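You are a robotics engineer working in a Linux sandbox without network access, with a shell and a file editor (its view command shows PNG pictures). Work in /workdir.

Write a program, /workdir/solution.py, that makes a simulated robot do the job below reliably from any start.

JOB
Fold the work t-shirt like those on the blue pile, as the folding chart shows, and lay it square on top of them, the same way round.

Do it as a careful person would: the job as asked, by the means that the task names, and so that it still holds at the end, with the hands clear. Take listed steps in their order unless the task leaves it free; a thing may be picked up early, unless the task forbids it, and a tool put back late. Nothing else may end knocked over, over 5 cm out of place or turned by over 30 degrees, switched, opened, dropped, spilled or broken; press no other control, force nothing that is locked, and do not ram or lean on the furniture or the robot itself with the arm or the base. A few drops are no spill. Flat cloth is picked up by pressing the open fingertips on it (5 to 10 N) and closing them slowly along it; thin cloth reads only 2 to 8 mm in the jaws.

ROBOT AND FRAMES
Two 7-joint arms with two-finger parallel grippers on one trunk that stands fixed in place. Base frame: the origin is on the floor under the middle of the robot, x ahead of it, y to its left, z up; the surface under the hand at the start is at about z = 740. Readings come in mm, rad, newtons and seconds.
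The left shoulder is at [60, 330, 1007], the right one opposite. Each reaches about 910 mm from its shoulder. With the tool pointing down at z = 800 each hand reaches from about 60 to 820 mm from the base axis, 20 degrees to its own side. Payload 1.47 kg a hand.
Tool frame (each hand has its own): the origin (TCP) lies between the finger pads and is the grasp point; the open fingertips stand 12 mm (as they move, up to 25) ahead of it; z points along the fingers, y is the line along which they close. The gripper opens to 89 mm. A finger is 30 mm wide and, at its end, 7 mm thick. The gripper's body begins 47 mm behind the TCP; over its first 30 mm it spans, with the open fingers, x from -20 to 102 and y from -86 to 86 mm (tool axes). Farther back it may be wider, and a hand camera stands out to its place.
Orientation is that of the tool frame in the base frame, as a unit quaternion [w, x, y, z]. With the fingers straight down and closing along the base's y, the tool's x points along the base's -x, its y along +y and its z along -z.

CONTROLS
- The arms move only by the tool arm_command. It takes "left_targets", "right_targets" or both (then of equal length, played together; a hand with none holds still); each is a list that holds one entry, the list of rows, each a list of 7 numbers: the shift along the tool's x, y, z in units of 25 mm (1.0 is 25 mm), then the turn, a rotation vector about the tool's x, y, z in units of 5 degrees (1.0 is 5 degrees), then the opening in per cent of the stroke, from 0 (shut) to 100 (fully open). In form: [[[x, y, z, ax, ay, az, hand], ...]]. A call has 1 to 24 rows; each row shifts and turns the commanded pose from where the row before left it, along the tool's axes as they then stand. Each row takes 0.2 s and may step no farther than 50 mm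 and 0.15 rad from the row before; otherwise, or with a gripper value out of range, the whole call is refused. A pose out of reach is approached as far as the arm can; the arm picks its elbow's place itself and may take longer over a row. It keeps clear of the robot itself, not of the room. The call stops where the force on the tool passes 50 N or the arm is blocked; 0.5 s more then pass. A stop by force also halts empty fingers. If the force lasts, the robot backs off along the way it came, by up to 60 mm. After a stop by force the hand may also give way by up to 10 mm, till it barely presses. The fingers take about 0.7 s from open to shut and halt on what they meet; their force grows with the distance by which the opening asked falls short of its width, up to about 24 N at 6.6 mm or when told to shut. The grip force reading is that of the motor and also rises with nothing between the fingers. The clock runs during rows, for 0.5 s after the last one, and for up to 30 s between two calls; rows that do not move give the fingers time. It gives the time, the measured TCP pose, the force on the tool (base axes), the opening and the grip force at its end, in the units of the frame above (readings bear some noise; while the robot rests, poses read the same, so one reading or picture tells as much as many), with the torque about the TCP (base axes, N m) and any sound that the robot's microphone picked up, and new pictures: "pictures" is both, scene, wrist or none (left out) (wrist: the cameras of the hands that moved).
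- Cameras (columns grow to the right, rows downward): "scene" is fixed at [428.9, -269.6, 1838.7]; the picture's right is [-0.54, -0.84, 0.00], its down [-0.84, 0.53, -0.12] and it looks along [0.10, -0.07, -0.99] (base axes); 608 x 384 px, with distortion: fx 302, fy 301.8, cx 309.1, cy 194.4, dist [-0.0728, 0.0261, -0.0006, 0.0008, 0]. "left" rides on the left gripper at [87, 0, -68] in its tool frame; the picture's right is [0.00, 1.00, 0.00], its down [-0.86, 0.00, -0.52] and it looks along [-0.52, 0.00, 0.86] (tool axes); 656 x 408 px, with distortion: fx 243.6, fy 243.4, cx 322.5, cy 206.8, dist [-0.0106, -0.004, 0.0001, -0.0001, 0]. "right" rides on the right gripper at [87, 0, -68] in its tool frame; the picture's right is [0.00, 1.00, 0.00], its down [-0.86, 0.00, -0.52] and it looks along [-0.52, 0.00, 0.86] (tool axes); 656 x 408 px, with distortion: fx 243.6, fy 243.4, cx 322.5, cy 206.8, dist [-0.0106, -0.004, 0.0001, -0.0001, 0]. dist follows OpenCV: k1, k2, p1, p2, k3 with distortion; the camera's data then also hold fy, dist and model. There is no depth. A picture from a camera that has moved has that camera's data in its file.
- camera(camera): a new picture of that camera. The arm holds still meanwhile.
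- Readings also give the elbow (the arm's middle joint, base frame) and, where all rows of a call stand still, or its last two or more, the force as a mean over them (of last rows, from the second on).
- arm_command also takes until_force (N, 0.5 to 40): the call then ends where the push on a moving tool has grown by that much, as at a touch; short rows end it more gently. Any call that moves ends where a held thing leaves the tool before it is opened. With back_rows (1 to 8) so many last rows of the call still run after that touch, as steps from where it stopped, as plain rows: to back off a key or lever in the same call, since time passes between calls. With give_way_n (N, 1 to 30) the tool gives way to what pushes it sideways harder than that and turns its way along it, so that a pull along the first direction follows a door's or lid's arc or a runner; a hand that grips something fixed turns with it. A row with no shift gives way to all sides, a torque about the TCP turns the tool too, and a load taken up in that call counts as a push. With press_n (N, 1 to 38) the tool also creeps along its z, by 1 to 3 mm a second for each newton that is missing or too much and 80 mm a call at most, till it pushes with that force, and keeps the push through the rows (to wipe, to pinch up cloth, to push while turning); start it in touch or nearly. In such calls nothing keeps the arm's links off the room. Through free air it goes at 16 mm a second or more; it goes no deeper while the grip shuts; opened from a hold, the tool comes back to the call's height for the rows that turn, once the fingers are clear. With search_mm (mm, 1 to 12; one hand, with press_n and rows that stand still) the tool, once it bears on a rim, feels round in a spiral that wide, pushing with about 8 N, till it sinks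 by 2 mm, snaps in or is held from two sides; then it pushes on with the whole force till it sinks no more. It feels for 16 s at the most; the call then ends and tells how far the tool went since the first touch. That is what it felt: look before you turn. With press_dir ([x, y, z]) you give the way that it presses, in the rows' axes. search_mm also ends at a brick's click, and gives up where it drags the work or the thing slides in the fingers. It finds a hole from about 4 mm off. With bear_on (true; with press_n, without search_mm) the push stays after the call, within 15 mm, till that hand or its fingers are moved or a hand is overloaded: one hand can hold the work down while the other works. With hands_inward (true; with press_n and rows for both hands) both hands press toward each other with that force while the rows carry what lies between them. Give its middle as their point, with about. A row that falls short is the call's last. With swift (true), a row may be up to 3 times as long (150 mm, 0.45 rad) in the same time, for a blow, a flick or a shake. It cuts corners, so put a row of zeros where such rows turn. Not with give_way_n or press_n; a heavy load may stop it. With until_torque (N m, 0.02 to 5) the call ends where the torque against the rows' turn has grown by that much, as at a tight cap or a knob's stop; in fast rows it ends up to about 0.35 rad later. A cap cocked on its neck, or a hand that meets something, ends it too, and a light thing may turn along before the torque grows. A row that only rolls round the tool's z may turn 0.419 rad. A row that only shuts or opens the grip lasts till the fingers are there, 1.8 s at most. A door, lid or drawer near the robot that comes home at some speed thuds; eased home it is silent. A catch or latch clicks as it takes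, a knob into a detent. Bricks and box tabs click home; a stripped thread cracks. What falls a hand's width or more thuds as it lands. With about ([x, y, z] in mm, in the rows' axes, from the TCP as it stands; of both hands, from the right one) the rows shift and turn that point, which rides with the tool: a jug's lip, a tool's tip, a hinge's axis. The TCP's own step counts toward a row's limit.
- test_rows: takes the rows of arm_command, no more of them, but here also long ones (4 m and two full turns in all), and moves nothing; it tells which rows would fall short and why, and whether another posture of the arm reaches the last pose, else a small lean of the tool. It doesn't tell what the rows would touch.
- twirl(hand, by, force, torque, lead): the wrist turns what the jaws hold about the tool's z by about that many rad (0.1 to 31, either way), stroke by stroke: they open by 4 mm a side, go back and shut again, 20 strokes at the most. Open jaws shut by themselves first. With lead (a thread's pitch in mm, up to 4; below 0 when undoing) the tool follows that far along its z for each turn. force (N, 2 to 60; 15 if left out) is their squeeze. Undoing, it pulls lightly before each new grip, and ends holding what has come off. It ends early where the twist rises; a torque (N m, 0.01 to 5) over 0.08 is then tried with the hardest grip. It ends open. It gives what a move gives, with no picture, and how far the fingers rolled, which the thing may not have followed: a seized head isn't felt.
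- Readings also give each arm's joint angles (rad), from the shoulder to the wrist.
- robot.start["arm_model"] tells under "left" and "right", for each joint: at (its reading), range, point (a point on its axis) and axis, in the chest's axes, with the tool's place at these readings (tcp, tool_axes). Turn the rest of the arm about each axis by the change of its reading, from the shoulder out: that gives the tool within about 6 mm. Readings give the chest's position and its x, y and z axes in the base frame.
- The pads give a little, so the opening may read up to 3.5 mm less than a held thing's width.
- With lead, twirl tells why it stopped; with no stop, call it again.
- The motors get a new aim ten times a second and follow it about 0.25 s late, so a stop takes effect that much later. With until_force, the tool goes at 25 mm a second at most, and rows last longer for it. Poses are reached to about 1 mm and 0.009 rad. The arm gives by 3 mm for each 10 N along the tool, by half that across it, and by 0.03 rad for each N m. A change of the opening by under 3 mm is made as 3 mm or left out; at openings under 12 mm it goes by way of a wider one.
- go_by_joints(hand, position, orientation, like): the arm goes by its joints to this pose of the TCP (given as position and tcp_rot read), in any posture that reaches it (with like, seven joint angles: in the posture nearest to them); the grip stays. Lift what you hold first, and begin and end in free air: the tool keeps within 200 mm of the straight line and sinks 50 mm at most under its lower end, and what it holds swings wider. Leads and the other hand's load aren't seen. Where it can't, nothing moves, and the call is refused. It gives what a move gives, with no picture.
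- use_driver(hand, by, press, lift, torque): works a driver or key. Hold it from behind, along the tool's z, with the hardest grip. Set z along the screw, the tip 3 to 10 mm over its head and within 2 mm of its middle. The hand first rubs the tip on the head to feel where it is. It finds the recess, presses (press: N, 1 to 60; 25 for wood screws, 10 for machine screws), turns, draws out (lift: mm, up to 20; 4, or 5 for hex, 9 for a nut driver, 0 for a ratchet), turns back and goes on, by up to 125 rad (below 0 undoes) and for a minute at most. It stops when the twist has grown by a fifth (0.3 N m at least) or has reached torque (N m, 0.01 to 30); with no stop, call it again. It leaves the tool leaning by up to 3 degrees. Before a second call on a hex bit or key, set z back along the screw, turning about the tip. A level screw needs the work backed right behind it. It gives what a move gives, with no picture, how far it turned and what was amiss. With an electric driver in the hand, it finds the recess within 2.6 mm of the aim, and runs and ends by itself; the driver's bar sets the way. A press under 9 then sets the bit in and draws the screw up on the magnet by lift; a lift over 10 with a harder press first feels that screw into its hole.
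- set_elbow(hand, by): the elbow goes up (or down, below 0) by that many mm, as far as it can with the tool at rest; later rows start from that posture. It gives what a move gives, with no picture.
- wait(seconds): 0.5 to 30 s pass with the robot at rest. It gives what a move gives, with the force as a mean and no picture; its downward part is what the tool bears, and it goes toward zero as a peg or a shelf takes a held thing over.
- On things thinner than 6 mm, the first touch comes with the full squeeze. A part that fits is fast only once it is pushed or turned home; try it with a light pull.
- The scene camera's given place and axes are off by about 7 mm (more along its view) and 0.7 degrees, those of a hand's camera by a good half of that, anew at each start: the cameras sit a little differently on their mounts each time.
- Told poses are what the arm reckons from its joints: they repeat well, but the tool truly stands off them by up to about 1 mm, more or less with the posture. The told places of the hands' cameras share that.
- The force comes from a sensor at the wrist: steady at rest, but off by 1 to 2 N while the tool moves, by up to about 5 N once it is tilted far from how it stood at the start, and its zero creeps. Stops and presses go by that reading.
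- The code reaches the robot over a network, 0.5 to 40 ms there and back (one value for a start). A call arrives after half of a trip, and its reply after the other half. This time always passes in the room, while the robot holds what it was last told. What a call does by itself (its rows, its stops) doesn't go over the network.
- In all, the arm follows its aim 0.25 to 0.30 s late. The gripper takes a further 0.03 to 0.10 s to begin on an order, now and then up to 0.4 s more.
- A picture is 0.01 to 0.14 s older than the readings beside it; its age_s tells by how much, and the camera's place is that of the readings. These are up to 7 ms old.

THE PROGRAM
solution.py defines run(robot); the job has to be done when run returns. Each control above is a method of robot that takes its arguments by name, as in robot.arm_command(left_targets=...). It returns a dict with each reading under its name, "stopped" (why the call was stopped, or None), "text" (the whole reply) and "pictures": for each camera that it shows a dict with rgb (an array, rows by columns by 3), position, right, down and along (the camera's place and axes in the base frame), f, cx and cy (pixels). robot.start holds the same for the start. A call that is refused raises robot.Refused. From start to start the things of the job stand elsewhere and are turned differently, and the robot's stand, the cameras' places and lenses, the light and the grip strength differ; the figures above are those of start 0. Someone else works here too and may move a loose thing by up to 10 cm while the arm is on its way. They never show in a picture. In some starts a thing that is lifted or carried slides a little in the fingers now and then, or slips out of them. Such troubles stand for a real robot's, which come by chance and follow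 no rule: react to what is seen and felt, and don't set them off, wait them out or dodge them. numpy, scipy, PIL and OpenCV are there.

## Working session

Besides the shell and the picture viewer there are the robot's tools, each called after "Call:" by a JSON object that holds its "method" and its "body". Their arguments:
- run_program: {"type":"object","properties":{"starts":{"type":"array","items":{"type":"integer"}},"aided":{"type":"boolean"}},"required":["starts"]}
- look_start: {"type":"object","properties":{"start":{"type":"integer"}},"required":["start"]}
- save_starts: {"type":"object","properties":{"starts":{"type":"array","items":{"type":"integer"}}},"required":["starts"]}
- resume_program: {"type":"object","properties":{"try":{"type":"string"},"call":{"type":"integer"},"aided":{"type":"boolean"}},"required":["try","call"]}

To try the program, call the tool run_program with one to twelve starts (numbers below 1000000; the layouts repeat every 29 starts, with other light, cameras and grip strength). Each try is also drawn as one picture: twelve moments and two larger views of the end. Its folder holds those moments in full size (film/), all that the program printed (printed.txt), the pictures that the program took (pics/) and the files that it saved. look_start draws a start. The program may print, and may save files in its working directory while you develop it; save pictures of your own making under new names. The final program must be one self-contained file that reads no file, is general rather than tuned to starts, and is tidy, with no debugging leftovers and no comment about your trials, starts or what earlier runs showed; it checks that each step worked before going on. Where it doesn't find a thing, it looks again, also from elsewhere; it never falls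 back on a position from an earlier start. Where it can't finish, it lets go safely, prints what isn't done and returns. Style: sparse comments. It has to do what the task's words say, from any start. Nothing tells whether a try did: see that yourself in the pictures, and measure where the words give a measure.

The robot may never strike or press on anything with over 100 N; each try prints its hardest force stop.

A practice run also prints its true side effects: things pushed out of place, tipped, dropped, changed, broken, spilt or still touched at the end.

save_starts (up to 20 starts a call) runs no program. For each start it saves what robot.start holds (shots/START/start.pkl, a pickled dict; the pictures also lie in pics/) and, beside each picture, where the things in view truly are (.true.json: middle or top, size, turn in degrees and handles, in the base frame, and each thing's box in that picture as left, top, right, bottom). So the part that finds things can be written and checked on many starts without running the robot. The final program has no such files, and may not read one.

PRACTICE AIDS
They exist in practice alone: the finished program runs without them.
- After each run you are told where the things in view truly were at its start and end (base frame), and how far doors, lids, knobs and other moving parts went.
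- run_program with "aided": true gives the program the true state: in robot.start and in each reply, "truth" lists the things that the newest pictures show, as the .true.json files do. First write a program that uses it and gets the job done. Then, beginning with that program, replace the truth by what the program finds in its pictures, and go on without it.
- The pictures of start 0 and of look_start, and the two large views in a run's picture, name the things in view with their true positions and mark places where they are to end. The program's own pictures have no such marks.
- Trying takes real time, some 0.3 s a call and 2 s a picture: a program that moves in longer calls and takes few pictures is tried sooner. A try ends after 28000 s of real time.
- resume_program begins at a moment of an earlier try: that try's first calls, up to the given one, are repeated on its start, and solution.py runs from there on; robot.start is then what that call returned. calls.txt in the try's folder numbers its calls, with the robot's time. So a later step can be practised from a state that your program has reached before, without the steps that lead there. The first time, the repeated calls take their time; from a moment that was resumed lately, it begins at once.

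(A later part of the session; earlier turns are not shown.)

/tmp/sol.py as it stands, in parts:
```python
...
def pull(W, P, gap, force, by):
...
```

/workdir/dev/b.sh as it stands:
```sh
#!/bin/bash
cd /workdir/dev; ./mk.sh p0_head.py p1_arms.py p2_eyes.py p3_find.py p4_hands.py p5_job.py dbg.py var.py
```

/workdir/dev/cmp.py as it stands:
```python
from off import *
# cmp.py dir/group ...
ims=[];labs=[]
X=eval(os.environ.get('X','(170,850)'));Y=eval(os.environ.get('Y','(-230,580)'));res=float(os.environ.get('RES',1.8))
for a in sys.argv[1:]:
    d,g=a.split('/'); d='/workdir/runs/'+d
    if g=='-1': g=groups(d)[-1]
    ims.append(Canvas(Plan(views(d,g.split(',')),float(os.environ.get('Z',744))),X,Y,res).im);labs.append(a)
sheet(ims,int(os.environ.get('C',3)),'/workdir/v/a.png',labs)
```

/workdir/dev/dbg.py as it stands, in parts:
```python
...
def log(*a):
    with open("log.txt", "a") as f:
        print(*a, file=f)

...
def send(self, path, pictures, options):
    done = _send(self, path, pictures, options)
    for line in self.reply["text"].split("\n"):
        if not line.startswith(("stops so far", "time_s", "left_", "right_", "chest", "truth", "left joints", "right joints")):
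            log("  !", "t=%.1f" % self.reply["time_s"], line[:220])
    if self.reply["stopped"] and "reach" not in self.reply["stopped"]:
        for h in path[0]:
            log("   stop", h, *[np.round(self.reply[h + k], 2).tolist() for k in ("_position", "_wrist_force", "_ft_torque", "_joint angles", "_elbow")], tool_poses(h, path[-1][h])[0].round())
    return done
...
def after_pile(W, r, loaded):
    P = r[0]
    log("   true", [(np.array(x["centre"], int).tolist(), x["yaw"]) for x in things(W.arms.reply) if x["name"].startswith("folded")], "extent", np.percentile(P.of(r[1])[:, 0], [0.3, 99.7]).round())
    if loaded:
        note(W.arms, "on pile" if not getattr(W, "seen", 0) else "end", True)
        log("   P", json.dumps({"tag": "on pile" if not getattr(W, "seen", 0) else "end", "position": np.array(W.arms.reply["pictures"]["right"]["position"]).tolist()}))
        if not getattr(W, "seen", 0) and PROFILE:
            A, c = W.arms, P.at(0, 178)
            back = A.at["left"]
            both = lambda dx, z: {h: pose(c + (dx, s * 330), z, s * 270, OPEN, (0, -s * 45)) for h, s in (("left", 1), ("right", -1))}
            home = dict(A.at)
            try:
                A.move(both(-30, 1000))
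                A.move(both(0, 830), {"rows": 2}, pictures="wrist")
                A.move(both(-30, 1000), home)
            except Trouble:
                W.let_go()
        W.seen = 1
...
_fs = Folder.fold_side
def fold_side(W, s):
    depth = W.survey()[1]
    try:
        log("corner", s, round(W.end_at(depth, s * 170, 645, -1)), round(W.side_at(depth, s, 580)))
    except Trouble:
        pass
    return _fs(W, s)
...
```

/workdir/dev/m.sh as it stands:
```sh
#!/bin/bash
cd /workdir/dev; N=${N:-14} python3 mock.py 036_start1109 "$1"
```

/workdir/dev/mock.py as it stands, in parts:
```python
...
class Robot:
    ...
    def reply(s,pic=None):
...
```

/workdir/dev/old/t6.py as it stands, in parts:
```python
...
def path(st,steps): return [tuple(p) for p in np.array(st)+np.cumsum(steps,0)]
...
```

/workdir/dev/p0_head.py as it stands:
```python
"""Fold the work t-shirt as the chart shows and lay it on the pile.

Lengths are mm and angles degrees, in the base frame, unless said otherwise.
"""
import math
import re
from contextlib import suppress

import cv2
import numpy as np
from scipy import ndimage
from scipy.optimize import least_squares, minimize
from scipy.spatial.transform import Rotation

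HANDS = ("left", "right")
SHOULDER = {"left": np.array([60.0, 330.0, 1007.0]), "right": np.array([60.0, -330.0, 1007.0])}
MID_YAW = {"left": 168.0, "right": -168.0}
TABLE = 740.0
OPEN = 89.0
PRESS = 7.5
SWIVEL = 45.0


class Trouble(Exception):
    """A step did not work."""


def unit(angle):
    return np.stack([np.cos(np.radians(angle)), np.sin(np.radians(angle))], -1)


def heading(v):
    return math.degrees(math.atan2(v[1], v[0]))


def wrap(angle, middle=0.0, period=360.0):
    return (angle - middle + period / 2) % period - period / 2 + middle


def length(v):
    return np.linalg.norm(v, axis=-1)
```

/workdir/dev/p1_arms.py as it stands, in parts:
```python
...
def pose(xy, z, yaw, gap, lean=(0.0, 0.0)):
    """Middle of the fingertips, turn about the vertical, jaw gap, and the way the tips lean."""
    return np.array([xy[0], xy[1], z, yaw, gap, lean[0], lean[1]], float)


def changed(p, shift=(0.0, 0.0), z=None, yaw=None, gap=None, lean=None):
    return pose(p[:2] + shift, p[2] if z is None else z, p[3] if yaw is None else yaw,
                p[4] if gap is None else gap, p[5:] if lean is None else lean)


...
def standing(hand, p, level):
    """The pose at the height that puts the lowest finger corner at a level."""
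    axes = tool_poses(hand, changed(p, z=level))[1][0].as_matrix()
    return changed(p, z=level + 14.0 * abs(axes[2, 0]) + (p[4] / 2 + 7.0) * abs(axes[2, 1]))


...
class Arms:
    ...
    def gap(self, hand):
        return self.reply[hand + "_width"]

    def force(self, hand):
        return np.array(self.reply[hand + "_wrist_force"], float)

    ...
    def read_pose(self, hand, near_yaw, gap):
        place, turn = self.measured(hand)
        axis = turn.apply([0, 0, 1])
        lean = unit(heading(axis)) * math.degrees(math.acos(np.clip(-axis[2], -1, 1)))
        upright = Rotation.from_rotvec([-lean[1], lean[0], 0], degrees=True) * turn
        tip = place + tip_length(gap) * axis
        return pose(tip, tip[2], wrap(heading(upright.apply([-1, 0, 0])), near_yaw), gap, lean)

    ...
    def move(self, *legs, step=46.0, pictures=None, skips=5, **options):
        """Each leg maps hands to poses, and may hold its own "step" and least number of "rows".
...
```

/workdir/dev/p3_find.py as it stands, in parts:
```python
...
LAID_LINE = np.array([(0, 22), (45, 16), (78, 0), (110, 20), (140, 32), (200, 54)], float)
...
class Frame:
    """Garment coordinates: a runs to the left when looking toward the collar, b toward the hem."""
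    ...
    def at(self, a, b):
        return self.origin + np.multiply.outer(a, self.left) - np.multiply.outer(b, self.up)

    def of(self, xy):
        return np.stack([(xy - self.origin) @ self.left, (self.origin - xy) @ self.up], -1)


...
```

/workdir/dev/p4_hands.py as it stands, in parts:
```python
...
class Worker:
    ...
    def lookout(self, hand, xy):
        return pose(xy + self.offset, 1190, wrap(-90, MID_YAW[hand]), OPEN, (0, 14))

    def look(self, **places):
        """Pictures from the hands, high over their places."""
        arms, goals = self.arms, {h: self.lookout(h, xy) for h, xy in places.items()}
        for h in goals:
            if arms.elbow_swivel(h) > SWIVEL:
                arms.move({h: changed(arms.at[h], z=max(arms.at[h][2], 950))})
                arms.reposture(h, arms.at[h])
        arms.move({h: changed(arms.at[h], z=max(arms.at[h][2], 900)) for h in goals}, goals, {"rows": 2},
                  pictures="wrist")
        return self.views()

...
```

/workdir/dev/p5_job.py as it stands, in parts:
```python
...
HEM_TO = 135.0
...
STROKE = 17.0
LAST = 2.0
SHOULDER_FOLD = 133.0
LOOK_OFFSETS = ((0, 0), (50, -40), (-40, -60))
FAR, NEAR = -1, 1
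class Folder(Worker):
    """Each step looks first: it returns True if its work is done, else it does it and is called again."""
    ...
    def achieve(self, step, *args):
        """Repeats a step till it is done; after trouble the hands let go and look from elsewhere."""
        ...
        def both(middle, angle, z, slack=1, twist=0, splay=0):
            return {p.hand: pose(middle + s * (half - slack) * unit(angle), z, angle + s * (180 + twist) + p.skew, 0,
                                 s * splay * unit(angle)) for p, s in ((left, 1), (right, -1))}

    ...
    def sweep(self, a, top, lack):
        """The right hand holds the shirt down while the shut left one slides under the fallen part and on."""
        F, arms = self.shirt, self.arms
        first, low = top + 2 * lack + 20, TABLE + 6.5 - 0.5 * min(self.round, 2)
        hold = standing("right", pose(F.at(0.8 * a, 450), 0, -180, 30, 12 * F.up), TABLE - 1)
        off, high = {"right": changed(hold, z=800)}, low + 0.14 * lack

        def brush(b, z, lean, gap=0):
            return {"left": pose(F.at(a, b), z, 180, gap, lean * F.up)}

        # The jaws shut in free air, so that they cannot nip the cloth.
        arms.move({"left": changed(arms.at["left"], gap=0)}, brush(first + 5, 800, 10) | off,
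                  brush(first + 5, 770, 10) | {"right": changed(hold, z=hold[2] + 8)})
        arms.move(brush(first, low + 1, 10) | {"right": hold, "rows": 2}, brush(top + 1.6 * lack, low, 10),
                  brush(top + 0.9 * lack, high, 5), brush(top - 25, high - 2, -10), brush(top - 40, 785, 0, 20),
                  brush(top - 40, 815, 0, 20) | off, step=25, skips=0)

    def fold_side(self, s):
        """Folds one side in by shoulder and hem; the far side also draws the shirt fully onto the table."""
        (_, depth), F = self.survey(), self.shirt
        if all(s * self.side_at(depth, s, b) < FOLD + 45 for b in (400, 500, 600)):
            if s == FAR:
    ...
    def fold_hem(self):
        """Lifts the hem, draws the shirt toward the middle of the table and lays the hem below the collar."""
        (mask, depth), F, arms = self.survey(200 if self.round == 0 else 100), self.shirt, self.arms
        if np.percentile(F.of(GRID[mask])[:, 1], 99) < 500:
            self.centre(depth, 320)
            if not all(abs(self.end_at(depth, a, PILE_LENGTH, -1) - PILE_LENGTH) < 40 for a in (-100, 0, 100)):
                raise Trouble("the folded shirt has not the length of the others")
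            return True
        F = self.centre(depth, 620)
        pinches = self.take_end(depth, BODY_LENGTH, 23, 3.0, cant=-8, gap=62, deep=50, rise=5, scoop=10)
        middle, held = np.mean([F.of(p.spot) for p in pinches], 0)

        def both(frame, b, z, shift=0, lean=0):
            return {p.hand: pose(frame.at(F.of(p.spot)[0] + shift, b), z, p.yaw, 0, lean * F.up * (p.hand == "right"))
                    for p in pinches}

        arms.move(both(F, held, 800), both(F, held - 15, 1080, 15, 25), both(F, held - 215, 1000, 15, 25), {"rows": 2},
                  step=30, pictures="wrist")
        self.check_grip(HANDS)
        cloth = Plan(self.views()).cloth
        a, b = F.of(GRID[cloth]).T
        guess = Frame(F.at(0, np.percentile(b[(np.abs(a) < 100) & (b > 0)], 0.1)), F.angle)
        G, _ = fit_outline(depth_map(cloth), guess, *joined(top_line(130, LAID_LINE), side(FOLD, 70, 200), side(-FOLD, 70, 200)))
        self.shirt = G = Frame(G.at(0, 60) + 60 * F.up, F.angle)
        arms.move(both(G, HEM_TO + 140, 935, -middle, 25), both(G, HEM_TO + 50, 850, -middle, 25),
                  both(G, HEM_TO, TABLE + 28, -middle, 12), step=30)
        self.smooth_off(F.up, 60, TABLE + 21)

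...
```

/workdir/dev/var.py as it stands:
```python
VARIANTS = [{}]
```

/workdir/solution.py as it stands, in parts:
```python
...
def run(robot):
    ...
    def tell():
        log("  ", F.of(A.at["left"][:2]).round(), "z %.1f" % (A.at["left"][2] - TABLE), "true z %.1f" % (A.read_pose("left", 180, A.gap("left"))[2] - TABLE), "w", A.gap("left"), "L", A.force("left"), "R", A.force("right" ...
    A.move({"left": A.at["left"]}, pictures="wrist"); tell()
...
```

View /workdir/v/b.png

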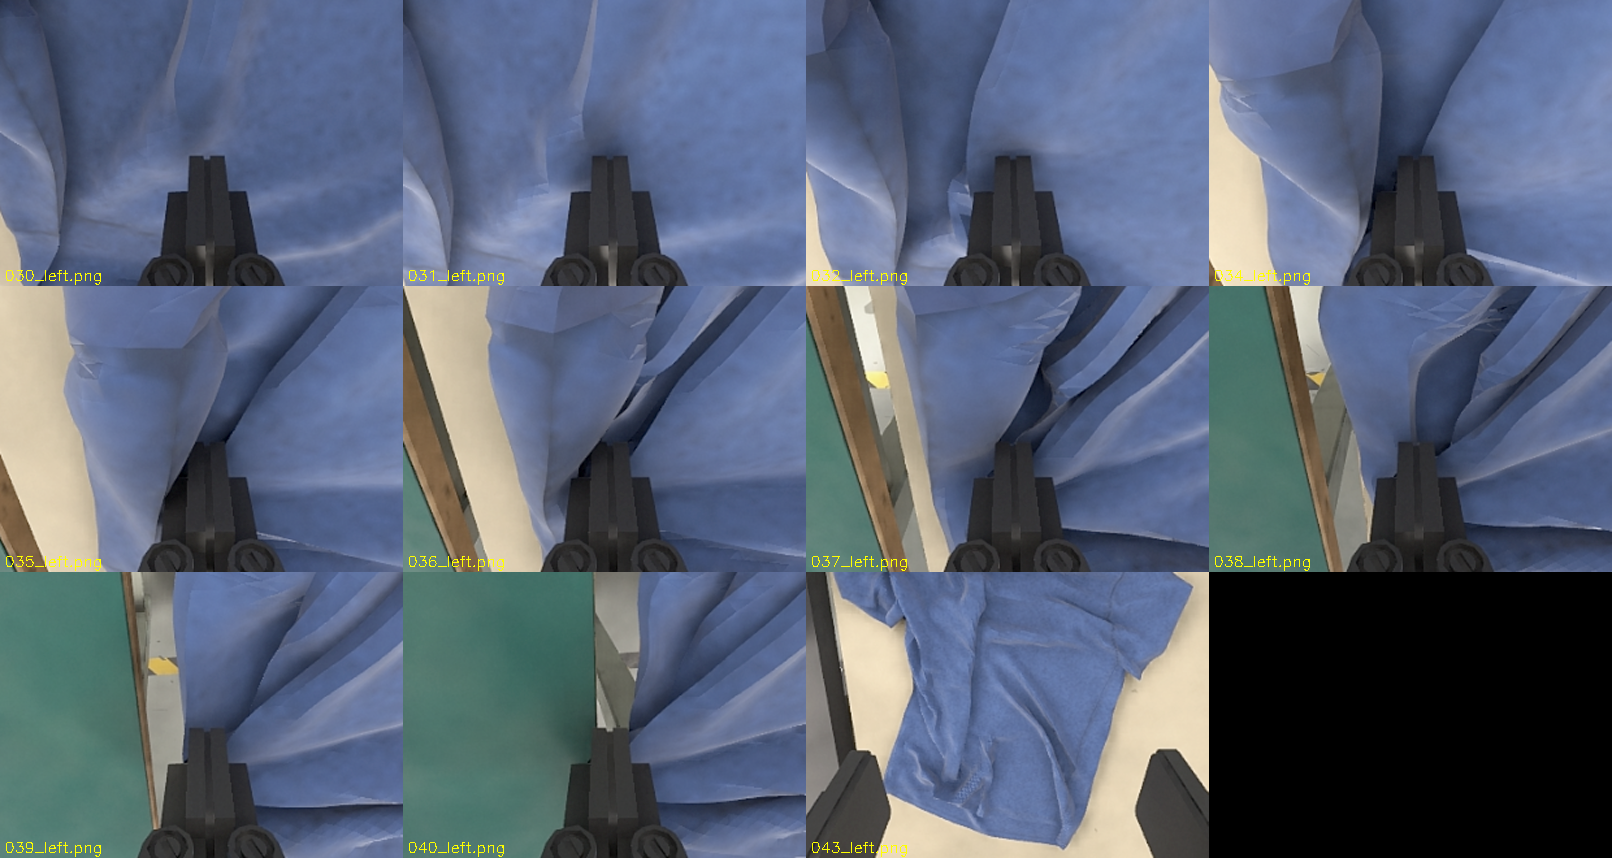

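View /workdir/v/a.png

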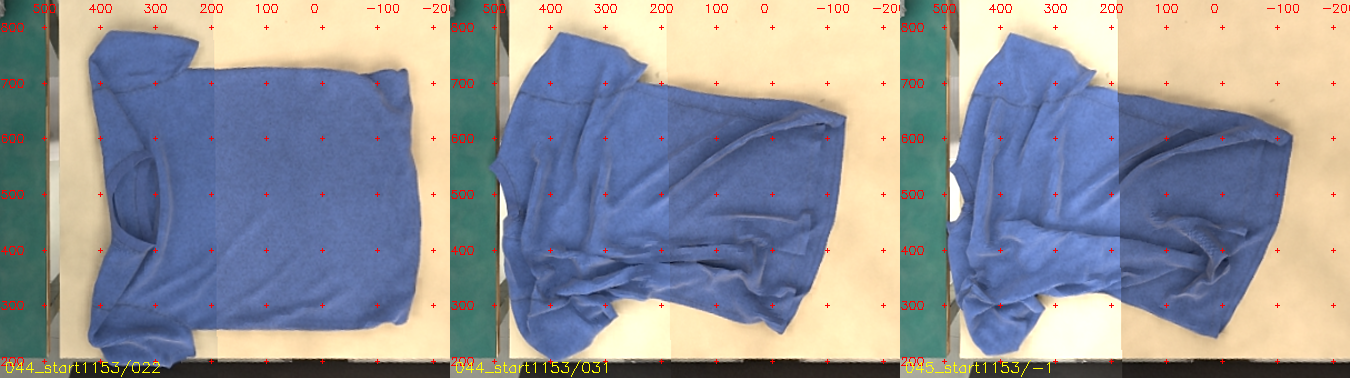

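```bash
cd /workdir/dev; python3 - <<'E'
def sub(f,a,b):
    s=open(f).read(); assert s.count(a)==1,(f,a,s.count(a)); open(f,'w').write(s.replace(a,b))
s=open('p5_job.py').read()
i=s.index('        # The jaws shut in free air'); j=s.index('    def fold_side')
s=s[:i]+'''        arms.move({"left": changed(arms.at["left"], gap=0)}, brush(first + 5, 800, 10) | off,
                  brush(first + 5, 770, 10) | {"right": changed(hold, z=hold[2] + 8)},
                  brush(first, low + 1, 10) | {"right": hold, "rows": 2})
        # A finger that snags in a crease would drag the shirt along, so the stroke ends at a light pull.
        arms.move(brush(top + 1.6 * lack, low, 10), brush(top + 0.9 * lack, high, 5), brush(top - 25, high - 2, -10),
                  step=25, skips=0, until_force=SNAG)
        b = F.of(arms.at["left"][:2])[1] + (8 if arms.reply["stopped"] else -15)
        arms.move(brush(b, 785, 0, 20), brush(b, 815, 0, 20) | off, step=25)

'''+s[j:]
s=s.replace('LAST = 2.0\n','LAST = 2.0\nSNAG = 2.2\n')
open('p5_job.py','w').write(s)
E
cat > exp.py <<'E'

def run(robot):
    W = Folder(robot); A = W.arms
    F = W.shirt = Frame((491, 504), 90.1); W.near = 200
    A.at["left"][4] = 0; A.at["right"][4] = 30
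    W.sweep(128, np.interp(128, *LAID_LINE.T), 76)
    W.achieve(W.open_shoulders)
E
./mk.sh p0_head.py p1_arms.py p2_eyes.py p3_find.py p4_hands.py p5_job.py dbg.py var.py exp.py
```

```text
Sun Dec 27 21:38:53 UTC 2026
```

Call:
{"method": "resume_program", "body": {"try": "044_start1153", "call": 20, "aided": true}}

```text
start 1153: the program ran to its end; ended at 96 s after 11 calls; force stops 0; side effects: none; picture: runs/046_start1153/film.png
truly, at the start (base frame, mm): work t-shirt middle [447.0, -110.0, 751.0], its own corners (two of the hem, then the upper outer ends) [[600.0, -95.0, 766.0], [351.0, -1.0, 790.0], [562.0, -402.0, 741.0], [329.0, 193.0, 741.0]], the middle of its top edge [624.0, -25.0, 742.0], 47% lying open
truly, at the end (base frame, mm): work t-shirt middle [491.0, 190.0, 745.0], its own corners (two of the hem, then the upper outer ends) [[724.0, -142.0, 748.0], [269.0, -141.0, 742.0], [211.0, 371.0, 741.0], [763.0, 371.0, 741.0]], the middle of its top edge [487.0, 412.0, 767.0], 89% lying open
```

```bash
cd /workdir/dev; cat ../runs/046_start1153/log.txt | cut -c1-250; cat ../runs/046_start1153/calls.txt | tail -12; ls ../runs/046_start1153/pics | grep left.png; python3 - <<'E'
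import os,glob
gs=sorted({os.path.basename(p)[:3] for p in glob.glob('/workdir/runs/046_start1153/pics/*.png')})
os.system('python3 cmp.py '+' '.join('046_start1153/'+g for g in gs))
E
```

```text
lack 128 76
-- open_shoulders t=71
swivel {'left': 41, 'right': 12}
swivel after {'left': 66, 'right': 22}
lack 128 22
swivel {'left': 63, 'right': 14}
swivel after {'left': 39, 'right': 24}
refit [502. 491.] 88.3 0.65
20 58.9 s arm_command
21 60.8 s arm_command
22 69.7 s arm_command
23 71.2 s arm_command
24 75.4 s arm_command
25 78.4 s go_by_joints
26 82.6 s arm_command
27 87.0 s arm_command
28 88.6 s arm_command
29 89.8 s arm_command
30 91.7 s go_by_joints
31 95.8 s arm_command
035_left.png
045_left.png
```

View /workdir/v/a.png

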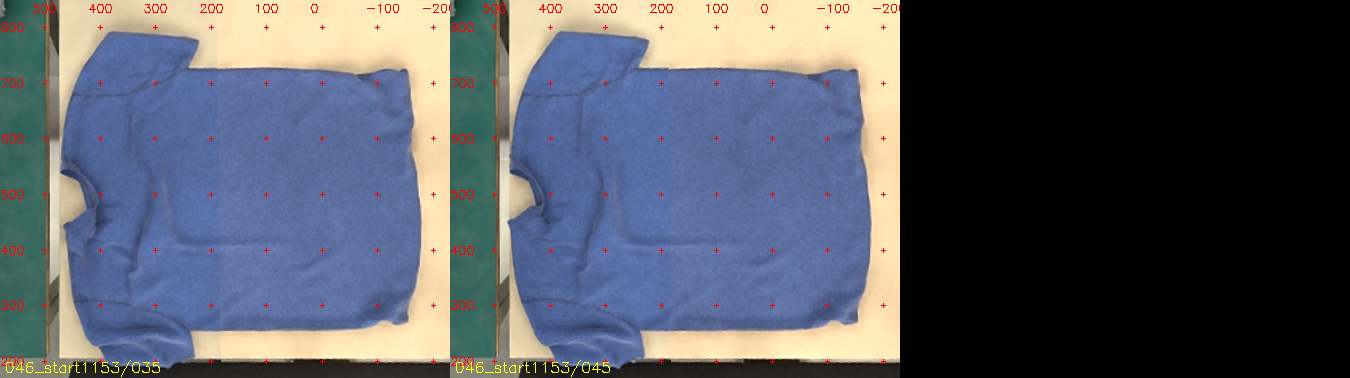

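```bash
cd /workdir/dev; cat > exp.py <<'E'

def run(robot):
    W = Folder(robot); A = W.arms
    F = W.shirt = Frame((491, 504), 90.1); W.near = 200
    a, lack, top = 128, 76, np.interp(128, *LAID_LINE.T)
    first, low = top + 2 * lack + 20, TABLE + 6.5
    hold = standing("right", pose(F.at(0.8 * a, 450), 0, -180, 30, 12 * F.up), TABLE - 1)
    off, high = {"right": changed(hold, z=800)}, low + 0.14 * lack
    def brush(b, z, lean, gap=0):
        return {"left": pose(F.at(a, b), z, 180, gap, lean * F.up)}
    A.at["left"] = brush(first + 5, 770, 10)["left"]; A.at["right"] = changed(hold, z=hold[2] + 8)
    def tell():
        log("  ", F.of(A.at["left"][:2]).round(), "z %.1f" % (A.at["left"][2] - TABLE), "true z %.1f" % (A.read_pose("left", 180, A.gap("left"))[2] - TABLE), "w", A.gap("left"), "L", A.force("left"), "R", A.force("right"), A.reply["stopped"])
    A.move({"left": A.at["left"]}); tell()
    A.move(brush(first, low + 1, 10) | {"right": hold, "rows": 2}); tell()
    A.move(brush(top + 1.6 * lack, low, 10), brush(top + 0.9 * lack, high, 5), brush(top - 25, high - 2, -10), step=25, skips=0, until_force=SNAG); tell()
    b = F.of(A.at["left"][:2])[1] + (8 if A.reply["stopped"] else -15)
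    A.move(brush(b, 785, 0, 20), brush(b, 815, 0, 20) | off, step=25)
    W.achieve(W.open_shoulders)
E
./mk.sh p0_head.py p1_arms.py p2_eyes.py p3_find.py p4_hands.py p5_job.py dbg.py var.py exp.py
```

```text
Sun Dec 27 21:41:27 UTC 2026
```

Call:
{"method": "resume_program", "body": {"try": "044_start1153", "call": 20, "aided": true}}

```text
start 1153: the program ran to its end; ended at 107 s after 17 calls; force stops 0; side effects: none; picture: runs/047_start1153/film.png
truly, at the start (base frame, mm): work t-shirt middle [447.0, -110.0, 751.0], its own corners (two of the hem, then the upper outer ends) [[600.0, -95.0, 766.0], [351.0, -1.0, 790.0], [562.0, -402.0, 741.0], [329.0, 193.0, 741.0]], the middle of its top edge [624.0, -25.0, 742.0], 47% lying open
truly, at the end (base frame, mm): work t-shirt middle [492.0, 203.0, 746.0], its own corners (two of the hem, then the upper outer ends) [[719.0, -144.0, 752.0], [255.0, -103.0, 743.0], [210.0, 369.0, 741.0], [763.0, 371.0, 741.0]], the middle of its top edge [485.0, 425.0, 768.0], 85% lying open
```

```bash
cd /workdir/dev; cat ../runs/047_start1153/log.txt | cut -c1-250; python3 - <<'E'
import os,glob
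gs=sorted({os.path.basename(p)[:3] for p in glob.glob('/workdir/runs/047_start1153/pics/*.png')})
os.system('python3 cmp.py '+' '.join('047_start1153/'+g for g in gs))
E
```

```text
   [128. 204.] z 30.0 true z 30.1 w 0.0 L [ 0.1 -0.2  0.6] R [ 0.  -0.3  0.1] None
   [128. 199.] z 7.5 true z 7.6 w 0.0 L [0.1 0.  0.4] R [-1.7 -1.8  7.2] None
  ! t=63.4 stopped in row 3 (left hand): the force on the tool changed by as much as was asked; the commanded pose now lies on the row's line, as far along as the tool got
   stop left [363.9, 349.1, 770.5] [0.2, -1.4, 0.4] [-0.05, -0.01, 0.01] [-1.14, -0.23, 1.25, 2.84, 0.13, 0.4, -0.02] [83.9, 262.0, 1296.0] [[363. 506. 779.]]
   [127. 151.] z 6.3 true z 6.3 w 0.0 L [ 0.2 -1.4  0.4] R [-0.2  0.5  1.7] stopped in row 3 (left hand): the force on the tool changed by as much as was asked; the commanded pose now lies on the row's line, as far along as the tool got
-- open_shoulders t=65
swivel {'left': 44, 'right': 12}
swivel after {'left': 70, 'right': 23}
lack 128 62
  ! t=79.0 stopped in row 3 (left hand): the force on the tool changed by as much as was asked; the commanded pose now lies on the row's line, as far along as the tool got
   stop left [362.9, 365.9, 770.2] [0.2, -1.5, 0.7] [-0.04, 0.0, 0.0] [-1.17, -0.22, 1.22, 2.84, 0.09, 0.38, -0.04] [87.1, 268.0, 1296.9] [[363. 506. 777.]]
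swivel {'left': 43, 'right': 18}
swivel after {'left': 70, 'right': 29}
lack 128 49
swivel {'left': 46, 'right': 12}
swivel after {'left': 38, 'right': 21}
refit [486. 498.] 89.6 0.62
```

View /workdir/v/a.png

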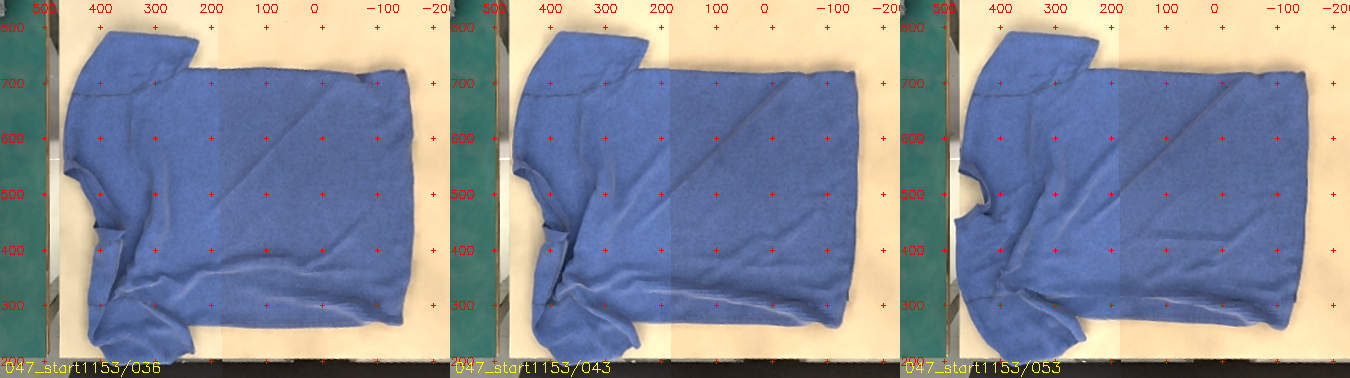

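```bash
cd /workdir/dev; for r in 038 039 040; do python3 fin.py $r end | sed 's/corners.*neck/neck/' ; done | awk '{print}' | cut -c1-110; python3 - <<'E'
def sub(f,a,b):
    s=open(f).read(); assert s.count(a)==1,(f,a,s.count(a)); open(f,'w').write(s.replace(a,b))
sub('p5_job.py','SNAG = 2.2\n','SNAG = 2.2\nHEM_ASIDE = 6.0\n')
sub('p5_job.py','''        arms.move(both(G, HEM_TO + 140, 935, -middle, 25), both(G, HEM_TO + 50, 850, -middle, 25),
                  both(G, HEM_TO, TABLE + 28, -middle, 12), step=30)''','''        aside = HEM_ASIDE - middle
        arms.move(both(G, HEM_TO + 140, 935, aside, 25), both(G, HEM_TO + 50, 850, aside, 25),
                  both(G, HEM_TO, TABLE + 28, aside, 12), step=30)''')
sub('p5_job.py','''        for h in goals:''' if False else '''        F, arms = self.shirt, self.arms
        first, low''','''        F, arms = self.shirt, self.arms
        first, low''')
sub('dbg.py','''            try:
                A.move(both(-30, 1000))''','''            try:
                for dx in (-70, 70):
                    A.move({"right": changed(W.lookout("right", c + (dx, -55)), z=1030)}, {"rows": 2}, pictures="wrist")
                    log("   S", json.dumps(np.array(A.reply["pictures"]["right"]["position"]).tolist()))
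                A.move(both(-30, 1000))''')
sub('dbg.py','''    if self.reply["stopped"] and "reach" not in self.reply["stopped"]:''','''    if self.reply["stopped"] and "reach" not in self.reply["stopped"] and "as much as" not in self.reply["stopped"]:''')
E
grep -n "stops so far" dbg.py; echo 'VARIANTS = [dict(SNAG=1.6), dict(SNAG=2.2)]' > var.py; ./b.sh;  N=3 ./m.sh "['000','005','006','009','020','028','034','046','055','056','064','070','076','080','084','086','087','096','097','101','112','113','116','123','125']" | cut -c1-150 | tail -5
```

```text
038_start1120 {'HEM_TO': 150} neck [-11.  18.] top 38.0
038_start1121 {} neck [ 2. -9.] top 39.0
038_start1122 {'DRAG_IN': 25} neck [-13.  14.] top 40.0
038_start1123 {'DRAG_IN': 25} neck [  3. -11.] top 38.0
038_start1124 {} neck [12.  7.] top 35.0
038_start1125 {'HEM_TO': 150} neck [15. -7.] top 42.0
038_start1126 {'HEM_TO': 150} neck [-14.  28.] top 40.0
038_start1127 {} neck [14. -7.] top 42.0
038_start1128 {'HEM_TO': 150} neck [ -8. -14.] top 43.0
038_start1129 {} neck [6. 4.] top 41.0
038_start1130 {} neck [-2. -3.] top 46.0
039_start1128 {'STROKE': 32, 'LAST': 8} neck [ 8. 25.] top 39.0
039_start1130 {} neck [12.  5.] top 37.0
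039_start1131 {'STROKE': 24, 'LAST': 8} neck [-3.  5.] top 37.0
039_start1132 {} neck [-12.  10.] top 42.0
039_start1133 {'STROKE': 32, 'LAST': 8} neck [26. 15.] top 39.0
039_start1134 {'STROKE': 24, 'LAST': 8} neck [-10.   9.] top 37.0
039_start1135 {'STROKE': 24, 'LAST': 8} neck [15. 12.] top 37.0
039_start1136 {} neck [-23.  15.] top 40.0
039_start1137 {'STROKE': 32, 'LAST': 8} neck [-3.  3.] top 36.0
039_start1138 {'STROKE': 32, 'LAST': 8} neck [-15.  10.] top 46.0
039_start1139 {'STROKE': 32, 'LAST': 8} neck [-23.   6.] top 37.0
039_start1140 {'STROKE': 24, 'LAST': 8} neck [5. 9.] top 37.0
040_start1141 {} neck [-20.  16.] top 39.0
040_start1143 {} neck [-18.  23.] top 34.0
040_start1144 {'HEM_FOLD': 110} neck [-11.  21.] top 38.0
040_start1145 {'HEM_FOLD': 110} neck [-14.   0.] top 35.0
040_start1146 {} neck [ 2. 21.] top 32.0
040_start1147 {} neck [19. 11.] top 39.0
040_start1148 {'HEM_FOLD': 110} neck [10.  7.] top 37.0
040_start1149 {'HEM_FOLD': 110} neck [-9. -5.] top 36.0
040_start1151 {} neck [2. 1.] top 38.0
26:        if not line.startswith(("stops so far", "time_s", "left_", "right_", "chest", "truth", "left joints", "right joints")):
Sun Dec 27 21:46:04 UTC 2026
                                    ~~~~~~~~~~~~~~~~~~~^^^^^^^^^
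KeyError: 'right'

Stopped: 'right'. Not done: slide the pile back to its place.
mock time 201
```

Call:
{"method": "run_program", "body": {"starts": [1165,1166,1167,1168,1169,1170,1171,1172,1173,1174,1175,1176], "aided": true}}

```text
start 1165: the program ran to its end; ended at 293 s after 96 calls; force stops 0; side effects: none; picture: runs/048_start1165/film.png
truly, at the start (base frame, mm): work t-shirt middle [570.0, 93.0, 751.0], its own corners (two of the hem, then the upper outer ends) [[722.0, 76.0, 766.0], [497.0, 218.0, 790.0], [624.0, -217.0, 741.0], [515.0, 413.0, 741.0]], the middle of its top edge [760.0, 140.0, 742.0], 47% lying open; folded work t-shirt middle [526.0, -477.0, 789.0], turned -86.0 degrees; folded work t-shirt middle [541.0, -470.0, 769.0], turned -85.0 degrees
truly, at the end (base frame, mm): work t-shirt middle [509.0, -481.0, 812.0], its own corners (two of the hem, then the upper outer ends) [[648.0, -413.0, 805.0], [658.0, -551.0, 804.0], [608.0, -470.0, 807.0], [596.0, -352.0, 819.0]], the middle of its top edge [687.0, -491.0, 800.0], 28% lying open; folded work t-shirt middle [515.0, -474.0, 789.0], turned -86.0 degrees; folded work t-shirt middle [530.0, -466.0, 769.0], turned -85.0 degrees
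The shirt lies folded on the pile.

start 1166: the program ran to its end; ended at 331 s after 112 calls; force stops 0; side effects: none; picture: runs/048_start1166/film.png
truly, at the start (base frame, mm): work t-shirt middle [445.0, 88.0, 751.0], its own corners (two of the hem, then the upper outer ends) [[598.0, 97.0, 766.0], [353.0, 200.0, 790.0], [550.0, -208.0, 741.0], [338.0, 394.0, 741.0]], the middle of its top edge [625.0, 167.0, 742.0], 47% lying open; folded work t-shirt middle [446.0, -517.0, 789.0], turned -97.0 degrees; folded work t-shirt middle [462.0, -525.0, 769.0], turned -96.0 degrees; folded work t-shirt middle [456.0, -521.0, 749.0], turned -98.0 degrees
truly, at the end (base frame, mm): work t-shirt middle [431.0, -520.0, 812.0], its own corners (two of the hem, then the upper outer ends) [[584.0, -459.0, 804.0], [561.0, -624.0, 805.0], [535.0, -557.0, 809.0], [516.0, -541.0, 817.0]], the middle of its top edge [609.0, -538.0, 800.0], 30% lying open; folded work t-shirt middle [449.0, -512.0, 789.0], turned -97.0 degrees; folded work t-shirt middle [466.0, -521.0, 769.0], turned -96.0 degrees
The shirt lies folded on the pile.

start 1167: the program ran to its end; ended at 335 s after 112 calls; force stops 0; side effects: none; picture: runs/048_start1167/film.png
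truly, at the start (base frame, mm): work t-shirt middle [440.0, 14.0, 751.0], its own corners (two of the hem, then the upper outer ends) [[594.0, 18.0, 766.0], [352.0, 128.0, 790.0], [537.0, -285.0, 741.0], [342.0, 323.0, 741.0]], the middle of its top edge [623.0, 87.0, 742.0], 47% lying open; folded work t-shirt middle [469.0, -556.0, 789.0], turned -85.0 degrees
truly, at the end (base frame, mm): work t-shirt middle [465.0, -555.0, 812.0], its own corners (two of the hem, then the upper outer ends) [[563.0, -471.0, 804.0], [583.0, -616.0, 802.0], [556.0, -545.0, 809.0], [550.0, -563.0, 827.0]], the middle of its top edge [652.0, -537.0, 800.0], 31% lying open; folded work t-shirt middle [486.0, -551.0, 789.0], turned -87.0 degrees; folded work t-shirt middle [501.0, -543.0, 769.0], turned -85.0 degrees
The shirt lies folded on the pile.

start 1168: the program ran to its end; ended at 323 s after 108 calls; force stops 0; side effects: none; picture: runs/048_start1168/film.png
truly, at the start (base frame, mm): work t-shirt middle [485.0, -43.0, 751.0], its own corners (two of the hem, then the upper outer ends) [[629.0, 8.0, 766.0], [365.0, 38.0, 790.0], [669.0, -298.0, 741.0], [295.0, 221.0, 741.0]], the middle of its top edge [635.0, 83.0, 742.0], 47% lying open; folded work t-shirt middle [520.0, -564.0, 789.0], turned -95.0 degrees; folded work t-shirt middle [537.0, -570.0, 769.0], turned -94.0 degrees; folded work t-shirt middle [530.0, -567.0, 749.0], turned -96.0 degrees
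truly, at the end (base frame, mm): work t-shirt middle [496.0, -566.0, 812.0], its own corners (two of the hem, then the upper outer ends) [[643.0, -499.0, 806.0], [635.0, -682.0, 806.0], [580.0, -577.0, 804.0], [587.0, -568.0, 806.0]], the middle of its top edge [668.0, -608.0, 800.0], 29% lying open; folded work t-shirt middle [511.0, -559.0, 789.0], turned -96.0 degrees; folded work t-shirt middle [528.0, -565.0, 769.0], turned -95.0 degrees
The shirt lies folded on the pile.

start 1169: the program ran to its end; ended at 324 s after 108 calls; force stops 0; side effects: none; picture: runs/048_start1169/film.png
truly, at the start (base frame, mm): work t-shirt middle [391.0, -26.0, 751.0], its own corners (two of the hem, then the upper outer ends) [[541.0, 5.0, 766.0], [283.0, 71.0, 790.0], [537.0, -304.0, 741.0], [240.0, 262.0, 741.0]], the middle of its top edge [557.0, 78.0, 742.0], 47% lying open; folded work t-shirt middle [460.0, -512.0, 789.0], turned -96.0 degrees; folded work t-shirt middle [477.0, -520.0, 769.0], turned -95.0 degrees; folded work t-shirt middle [471.0, -516.0, 749.0], turned -98.0 degrees
truly, at the end (base frame, mm): work t-shirt middle [435.0, -502.0, 813.0], its own corners (two of the hem, then the upper outer ends) [[582.0, -423.0, 808.0], [538.0, -607.0, 805.0], [508.0, -499.0, 809.0], [537.0, -496.0, 802.0]], the middle of its top edge [626.0, -518.0, 801.0], 30% lying open; folded work t-shirt middle [446.0, -505.0, 789.0], turned -97.0 degrees; folded work t-shirt middle [463.0, -513.0, 769.0], turned -96.0 degrees
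The shirt lies folded on the pile.

start 1170: the program ran to its end; ended at 316 s after 104 calls; force stops 0; side effects: none; picture: runs/048_start1170/film.png
truly, at the start (base frame, mm): work t-shirt middle [418.0, 57.0, 751.0], its own corners (two of the hem, then the upper outer ends) [[569.0, 84.0, 766.0], [313.0, 158.0, 790.0], [557.0, -224.0, 741.0], [275.0, 349.0, 741.0]], the middle of its top edge [587.0, 157.0, 742.0], 47% lying open
truly, at the end (base frame, mm): work t-shirt middle [400.0, -559.0, 814.0], its own corners (two of the hem, then the upper outer ends) [[532.0, -504.0, 803.0], [519.0, -641.0, 804.0], [494.0, -580.0, 809.0], [445.0, -467.0, 823.0]], the middle of its top edge [583.0, -576.0, 800.0], 30% lying open; folded work t-shirt middle [420.0, -557.0, 789.0], turned -92.0 degrees; folded work t-shirt middle [438.0, -557.0, 769.0], turned -91.0 degrees
The shirt lies folded on the pile.

start 1171: the program ran to its end; ended at 321 s after 105 calls; force stops 0; side effects: none; picture: runs/048_start1171/film.png
truly, at the start (base frame, mm): work t-shirt middle [479.0, 3.0, 751.0], its own corners (two of the hem, then the upper outer ends) [[621.0, 60.0, 766.0], [356.0, 80.0, 790.0], [673.0, -244.0, 741.0], [279.0, 259.0, 741.0]], the middle of its top edge [624.0, 135.0, 742.0], 47% lying open; folded work t-shirt middle [489.0, -524.0, 789.0], turned -95.0 degrees; folded work t-shirt middle [506.0, -530.0, 769.0], turned -94.0 degrees; folded work t-shirt middle [499.0, -528.0, 749.0], turned -97.0 degrees
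truly, at the end (base frame, mm): work t-shirt middle [439.0, -519.0, 812.0], its own corners (two of the hem, then the upper outer ends) [[571.0, -486.0, 800.0], [550.0, -634.0, 800.0], [524.0, -557.0, 808.0], [544.0, -394.0, 804.0]], the middle of its top edge [627.0, -563.0, 800.0], 31% lying open; folded work t-shirt middle [454.0, -518.0, 789.0], turned -100.0 degrees; folded work t-shirt middle [470.0, -527.0, 769.0], turned -99.0 degrees
The shirt lies folded on the pile.

start 1172: the program ran to its end; ended at 325 s after 116 calls; force stops 0; side effects: none; picture: runs/048_start1172/film.png
truly, at the start (base frame, mm): work t-shirt middle [479.0, 5.0, 751.0], its own corners (two of the hem, then the upper outer ends) [[632.0, 7.0, 766.0], [391.0, 121.0, 790.0], [571.0, -295.0, 741.0], [384.0, 316.0, 741.0]], the middle of its top edge [662.0, 76.0, 742.0], 47% lying open; folded work t-shirt middle [457.0, -532.0, 789.0], turned -87.0 degrees
truly, at the end (base frame, mm): work t-shirt middle [442.0, -542.0, 812.0], its own corners (two of the hem, then the upper outer ends) [[538.0, -482.0, 805.0], [578.0, -630.0, 804.0], [540.0, -547.0, 812.0], [551.0, -509.0, 807.0]], the middle of its top edge [633.0, -537.0, 801.0], 30% lying open; folded work t-shirt middle [451.0, -535.0, 789.0], turned -88.0 degrees; folded work t-shirt middle [466.0, -529.0, 769.0], turned -86.0 degrees
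The shirt lies folded on the pile.

start 1173: the program ran to its end; ended at 330 s after 113 calls; force stops 0; side effects: none; picture: runs/048_start1173/film.png
truly, at the start (base frame, mm): work t-shirt middle [421.0, 86.0, 751.0], its own corners (two of the hem, then the upper outer ends) [[572.0, 112.0, 766.0], [316.0, 186.0, 790.0], [560.0, -196.0, 741.0], [278.0, 377.0, 741.0]], the middle of its top edge [590.0, 185.0, 742.0], 48% lying open
truly, at the end (base frame, mm): work t-shirt middle [407.0, -512.0, 813.0], its own corners (two of the hem, then the upper outer ends) [[552.0, -414.0, 805.0], [526.0, -585.0, 806.0], [516.0, -548.0, 815.0], [499.0, -515.0, 823.0]], the middle of its top edge [594.0, -524.0, 800.0], 30% lying open; folded work t-shirt middle [420.0, -508.0, 789.0], turned -95.0 degrees; folded work t-shirt middle [437.0, -512.0, 769.0], turned -93.0 degrees
The shirt lies folded on the pile.

start 1174: the program ran to its end; ended at 332 s after 115 calls; force stops 0; side effects: none; picture: runs/048_start1174/film.png
truly, at the start (base frame, mm): work t-shirt middle [481.0, -60.0, 751.0], its own corners (two of the hem, then the upper outer ends) [[632.0, -34.0, 766.0], [377.0, 40.0, 790.0], [618.0, -342.0, 741.0], [339.0, 232.0, 741.0]], the middle of its top edge [651.0, 38.0, 742.0], 47% lying open; folded work t-shirt middle [542.0, -546.0, 789.0], turned -97.0 degrees; folded work t-shirt middle [558.0, -554.0, 769.0], turned -96.0 degrees; folded work t-shirt middle [552.0, -549.0, 749.0], turned -98.0 degrees
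truly, at the end (base frame, mm): work t-shirt middle [527.0, -547.0, 813.0], its own corners (two of the hem, then the upper outer ends) [[667.0, -479.0, 806.0], [649.0, -659.0, 804.0], [619.0, -541.0, 805.0], [608.0, -551.0, 810.0]], the middle of its top edge [712.0, -573.0, 801.0], 30% lying open; folded work t-shirt middle [530.0, -544.0, 789.0], turned -98.0 degrees; folded work t-shirt middle [546.0, -552.0, 769.0], turned -97.0 degrees
The shirt lies folded on the pile.

start 1175: the program ran to its end; ended at 344 s after 114 calls; force stops 0; side effects: none; picture: runs/048_start1175/film.png
truly, at the start (base frame, mm): work t-shirt middle [438.0, 26.0, 751.0], its own corners (two of the hem, then the upper outer ends) [[587.0, 60.0, 766.0], [328.0, 122.0, 790.0], [590.0, -248.0, 741.0], [281.0, 311.0, 741.0]], the middle of its top edge [602.0, 134.0, 742.0], 47% lying open; folded work t-shirt middle [422.0, -544.0, 789.0], turned -93.0 degrees; folded work t-shirt middle [439.0, -547.0, 769.0], turned -92.0 degrees; folded work t-shirt middle [432.0, -544.0, 749.0], turned -95.0 degrees
truly, at the end (base frame, mm): work t-shirt middle [410.0, -540.0, 812.0], its own corners (two of the hem, then the upper outer ends) [[528.0, -485.0, 803.0], [534.0, -613.0, 803.0], [490.0, -550.0, 811.0], [496.0, -545.0, 820.0]], the middle of its top edge [601.0, -554.0, 801.0], 30% lying open; folded work t-shirt middle [419.0, -539.0, 789.0], turned -93.0 degrees; folded work t-shirt middle [437.0, -541.0, 769.0], turned -92.0 degrees
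The shirt lies folded on the pile.

start 1176: the program ran to its end; ended at 332 s after 113 calls; force stops 0; side effects: none; picture: runs/048_start1176/film.png
truly, at the start (base frame, mm): work t-shirt middle [481.0, -22.0, 751.0], its own corners (two of the hem, then the upper outer ends) [[630.0, 11.0, 766.0], [372.0, 74.0, 790.0], [631.0, -298.0, 741.0], [326.0, 263.0, 741.0]], the middle of its top edge [646.0, 84.0, 742.0], 47% lying open; folded work t-shirt middle [453.0, -574.0, 789.0], turned -99.0 degrees; folded work t-shirt middle [469.0, -585.0, 769.0], turned -98.0 degrees; folded work t-shirt middle [463.0, -576.0, 749.0], turned -100.0 degrees; folding chart middle [791.0, -573.0, 875.0], turned -90.0 degrees
truly, at the end (base frame, mm): work t-shirt middle [430.0, -575.0, 813.0], its own corners (two of the hem, then the upper outer ends) [[582.0, -519.0, 803.0], [543.0, -639.0, 800.0], [529.0, -576.0, 807.0], [517.0, -597.0, 826.0]], the middle of its top edge [616.0, -601.0, 800.0], 29% lying open; folded work t-shirt middle [441.0, -571.0, 789.0], turned -100.0 degrees; folded work t-shirt middle [457.0, -579.0, 769.0], turned -99.0 degrees
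The shirt lies folded on the pile.
```

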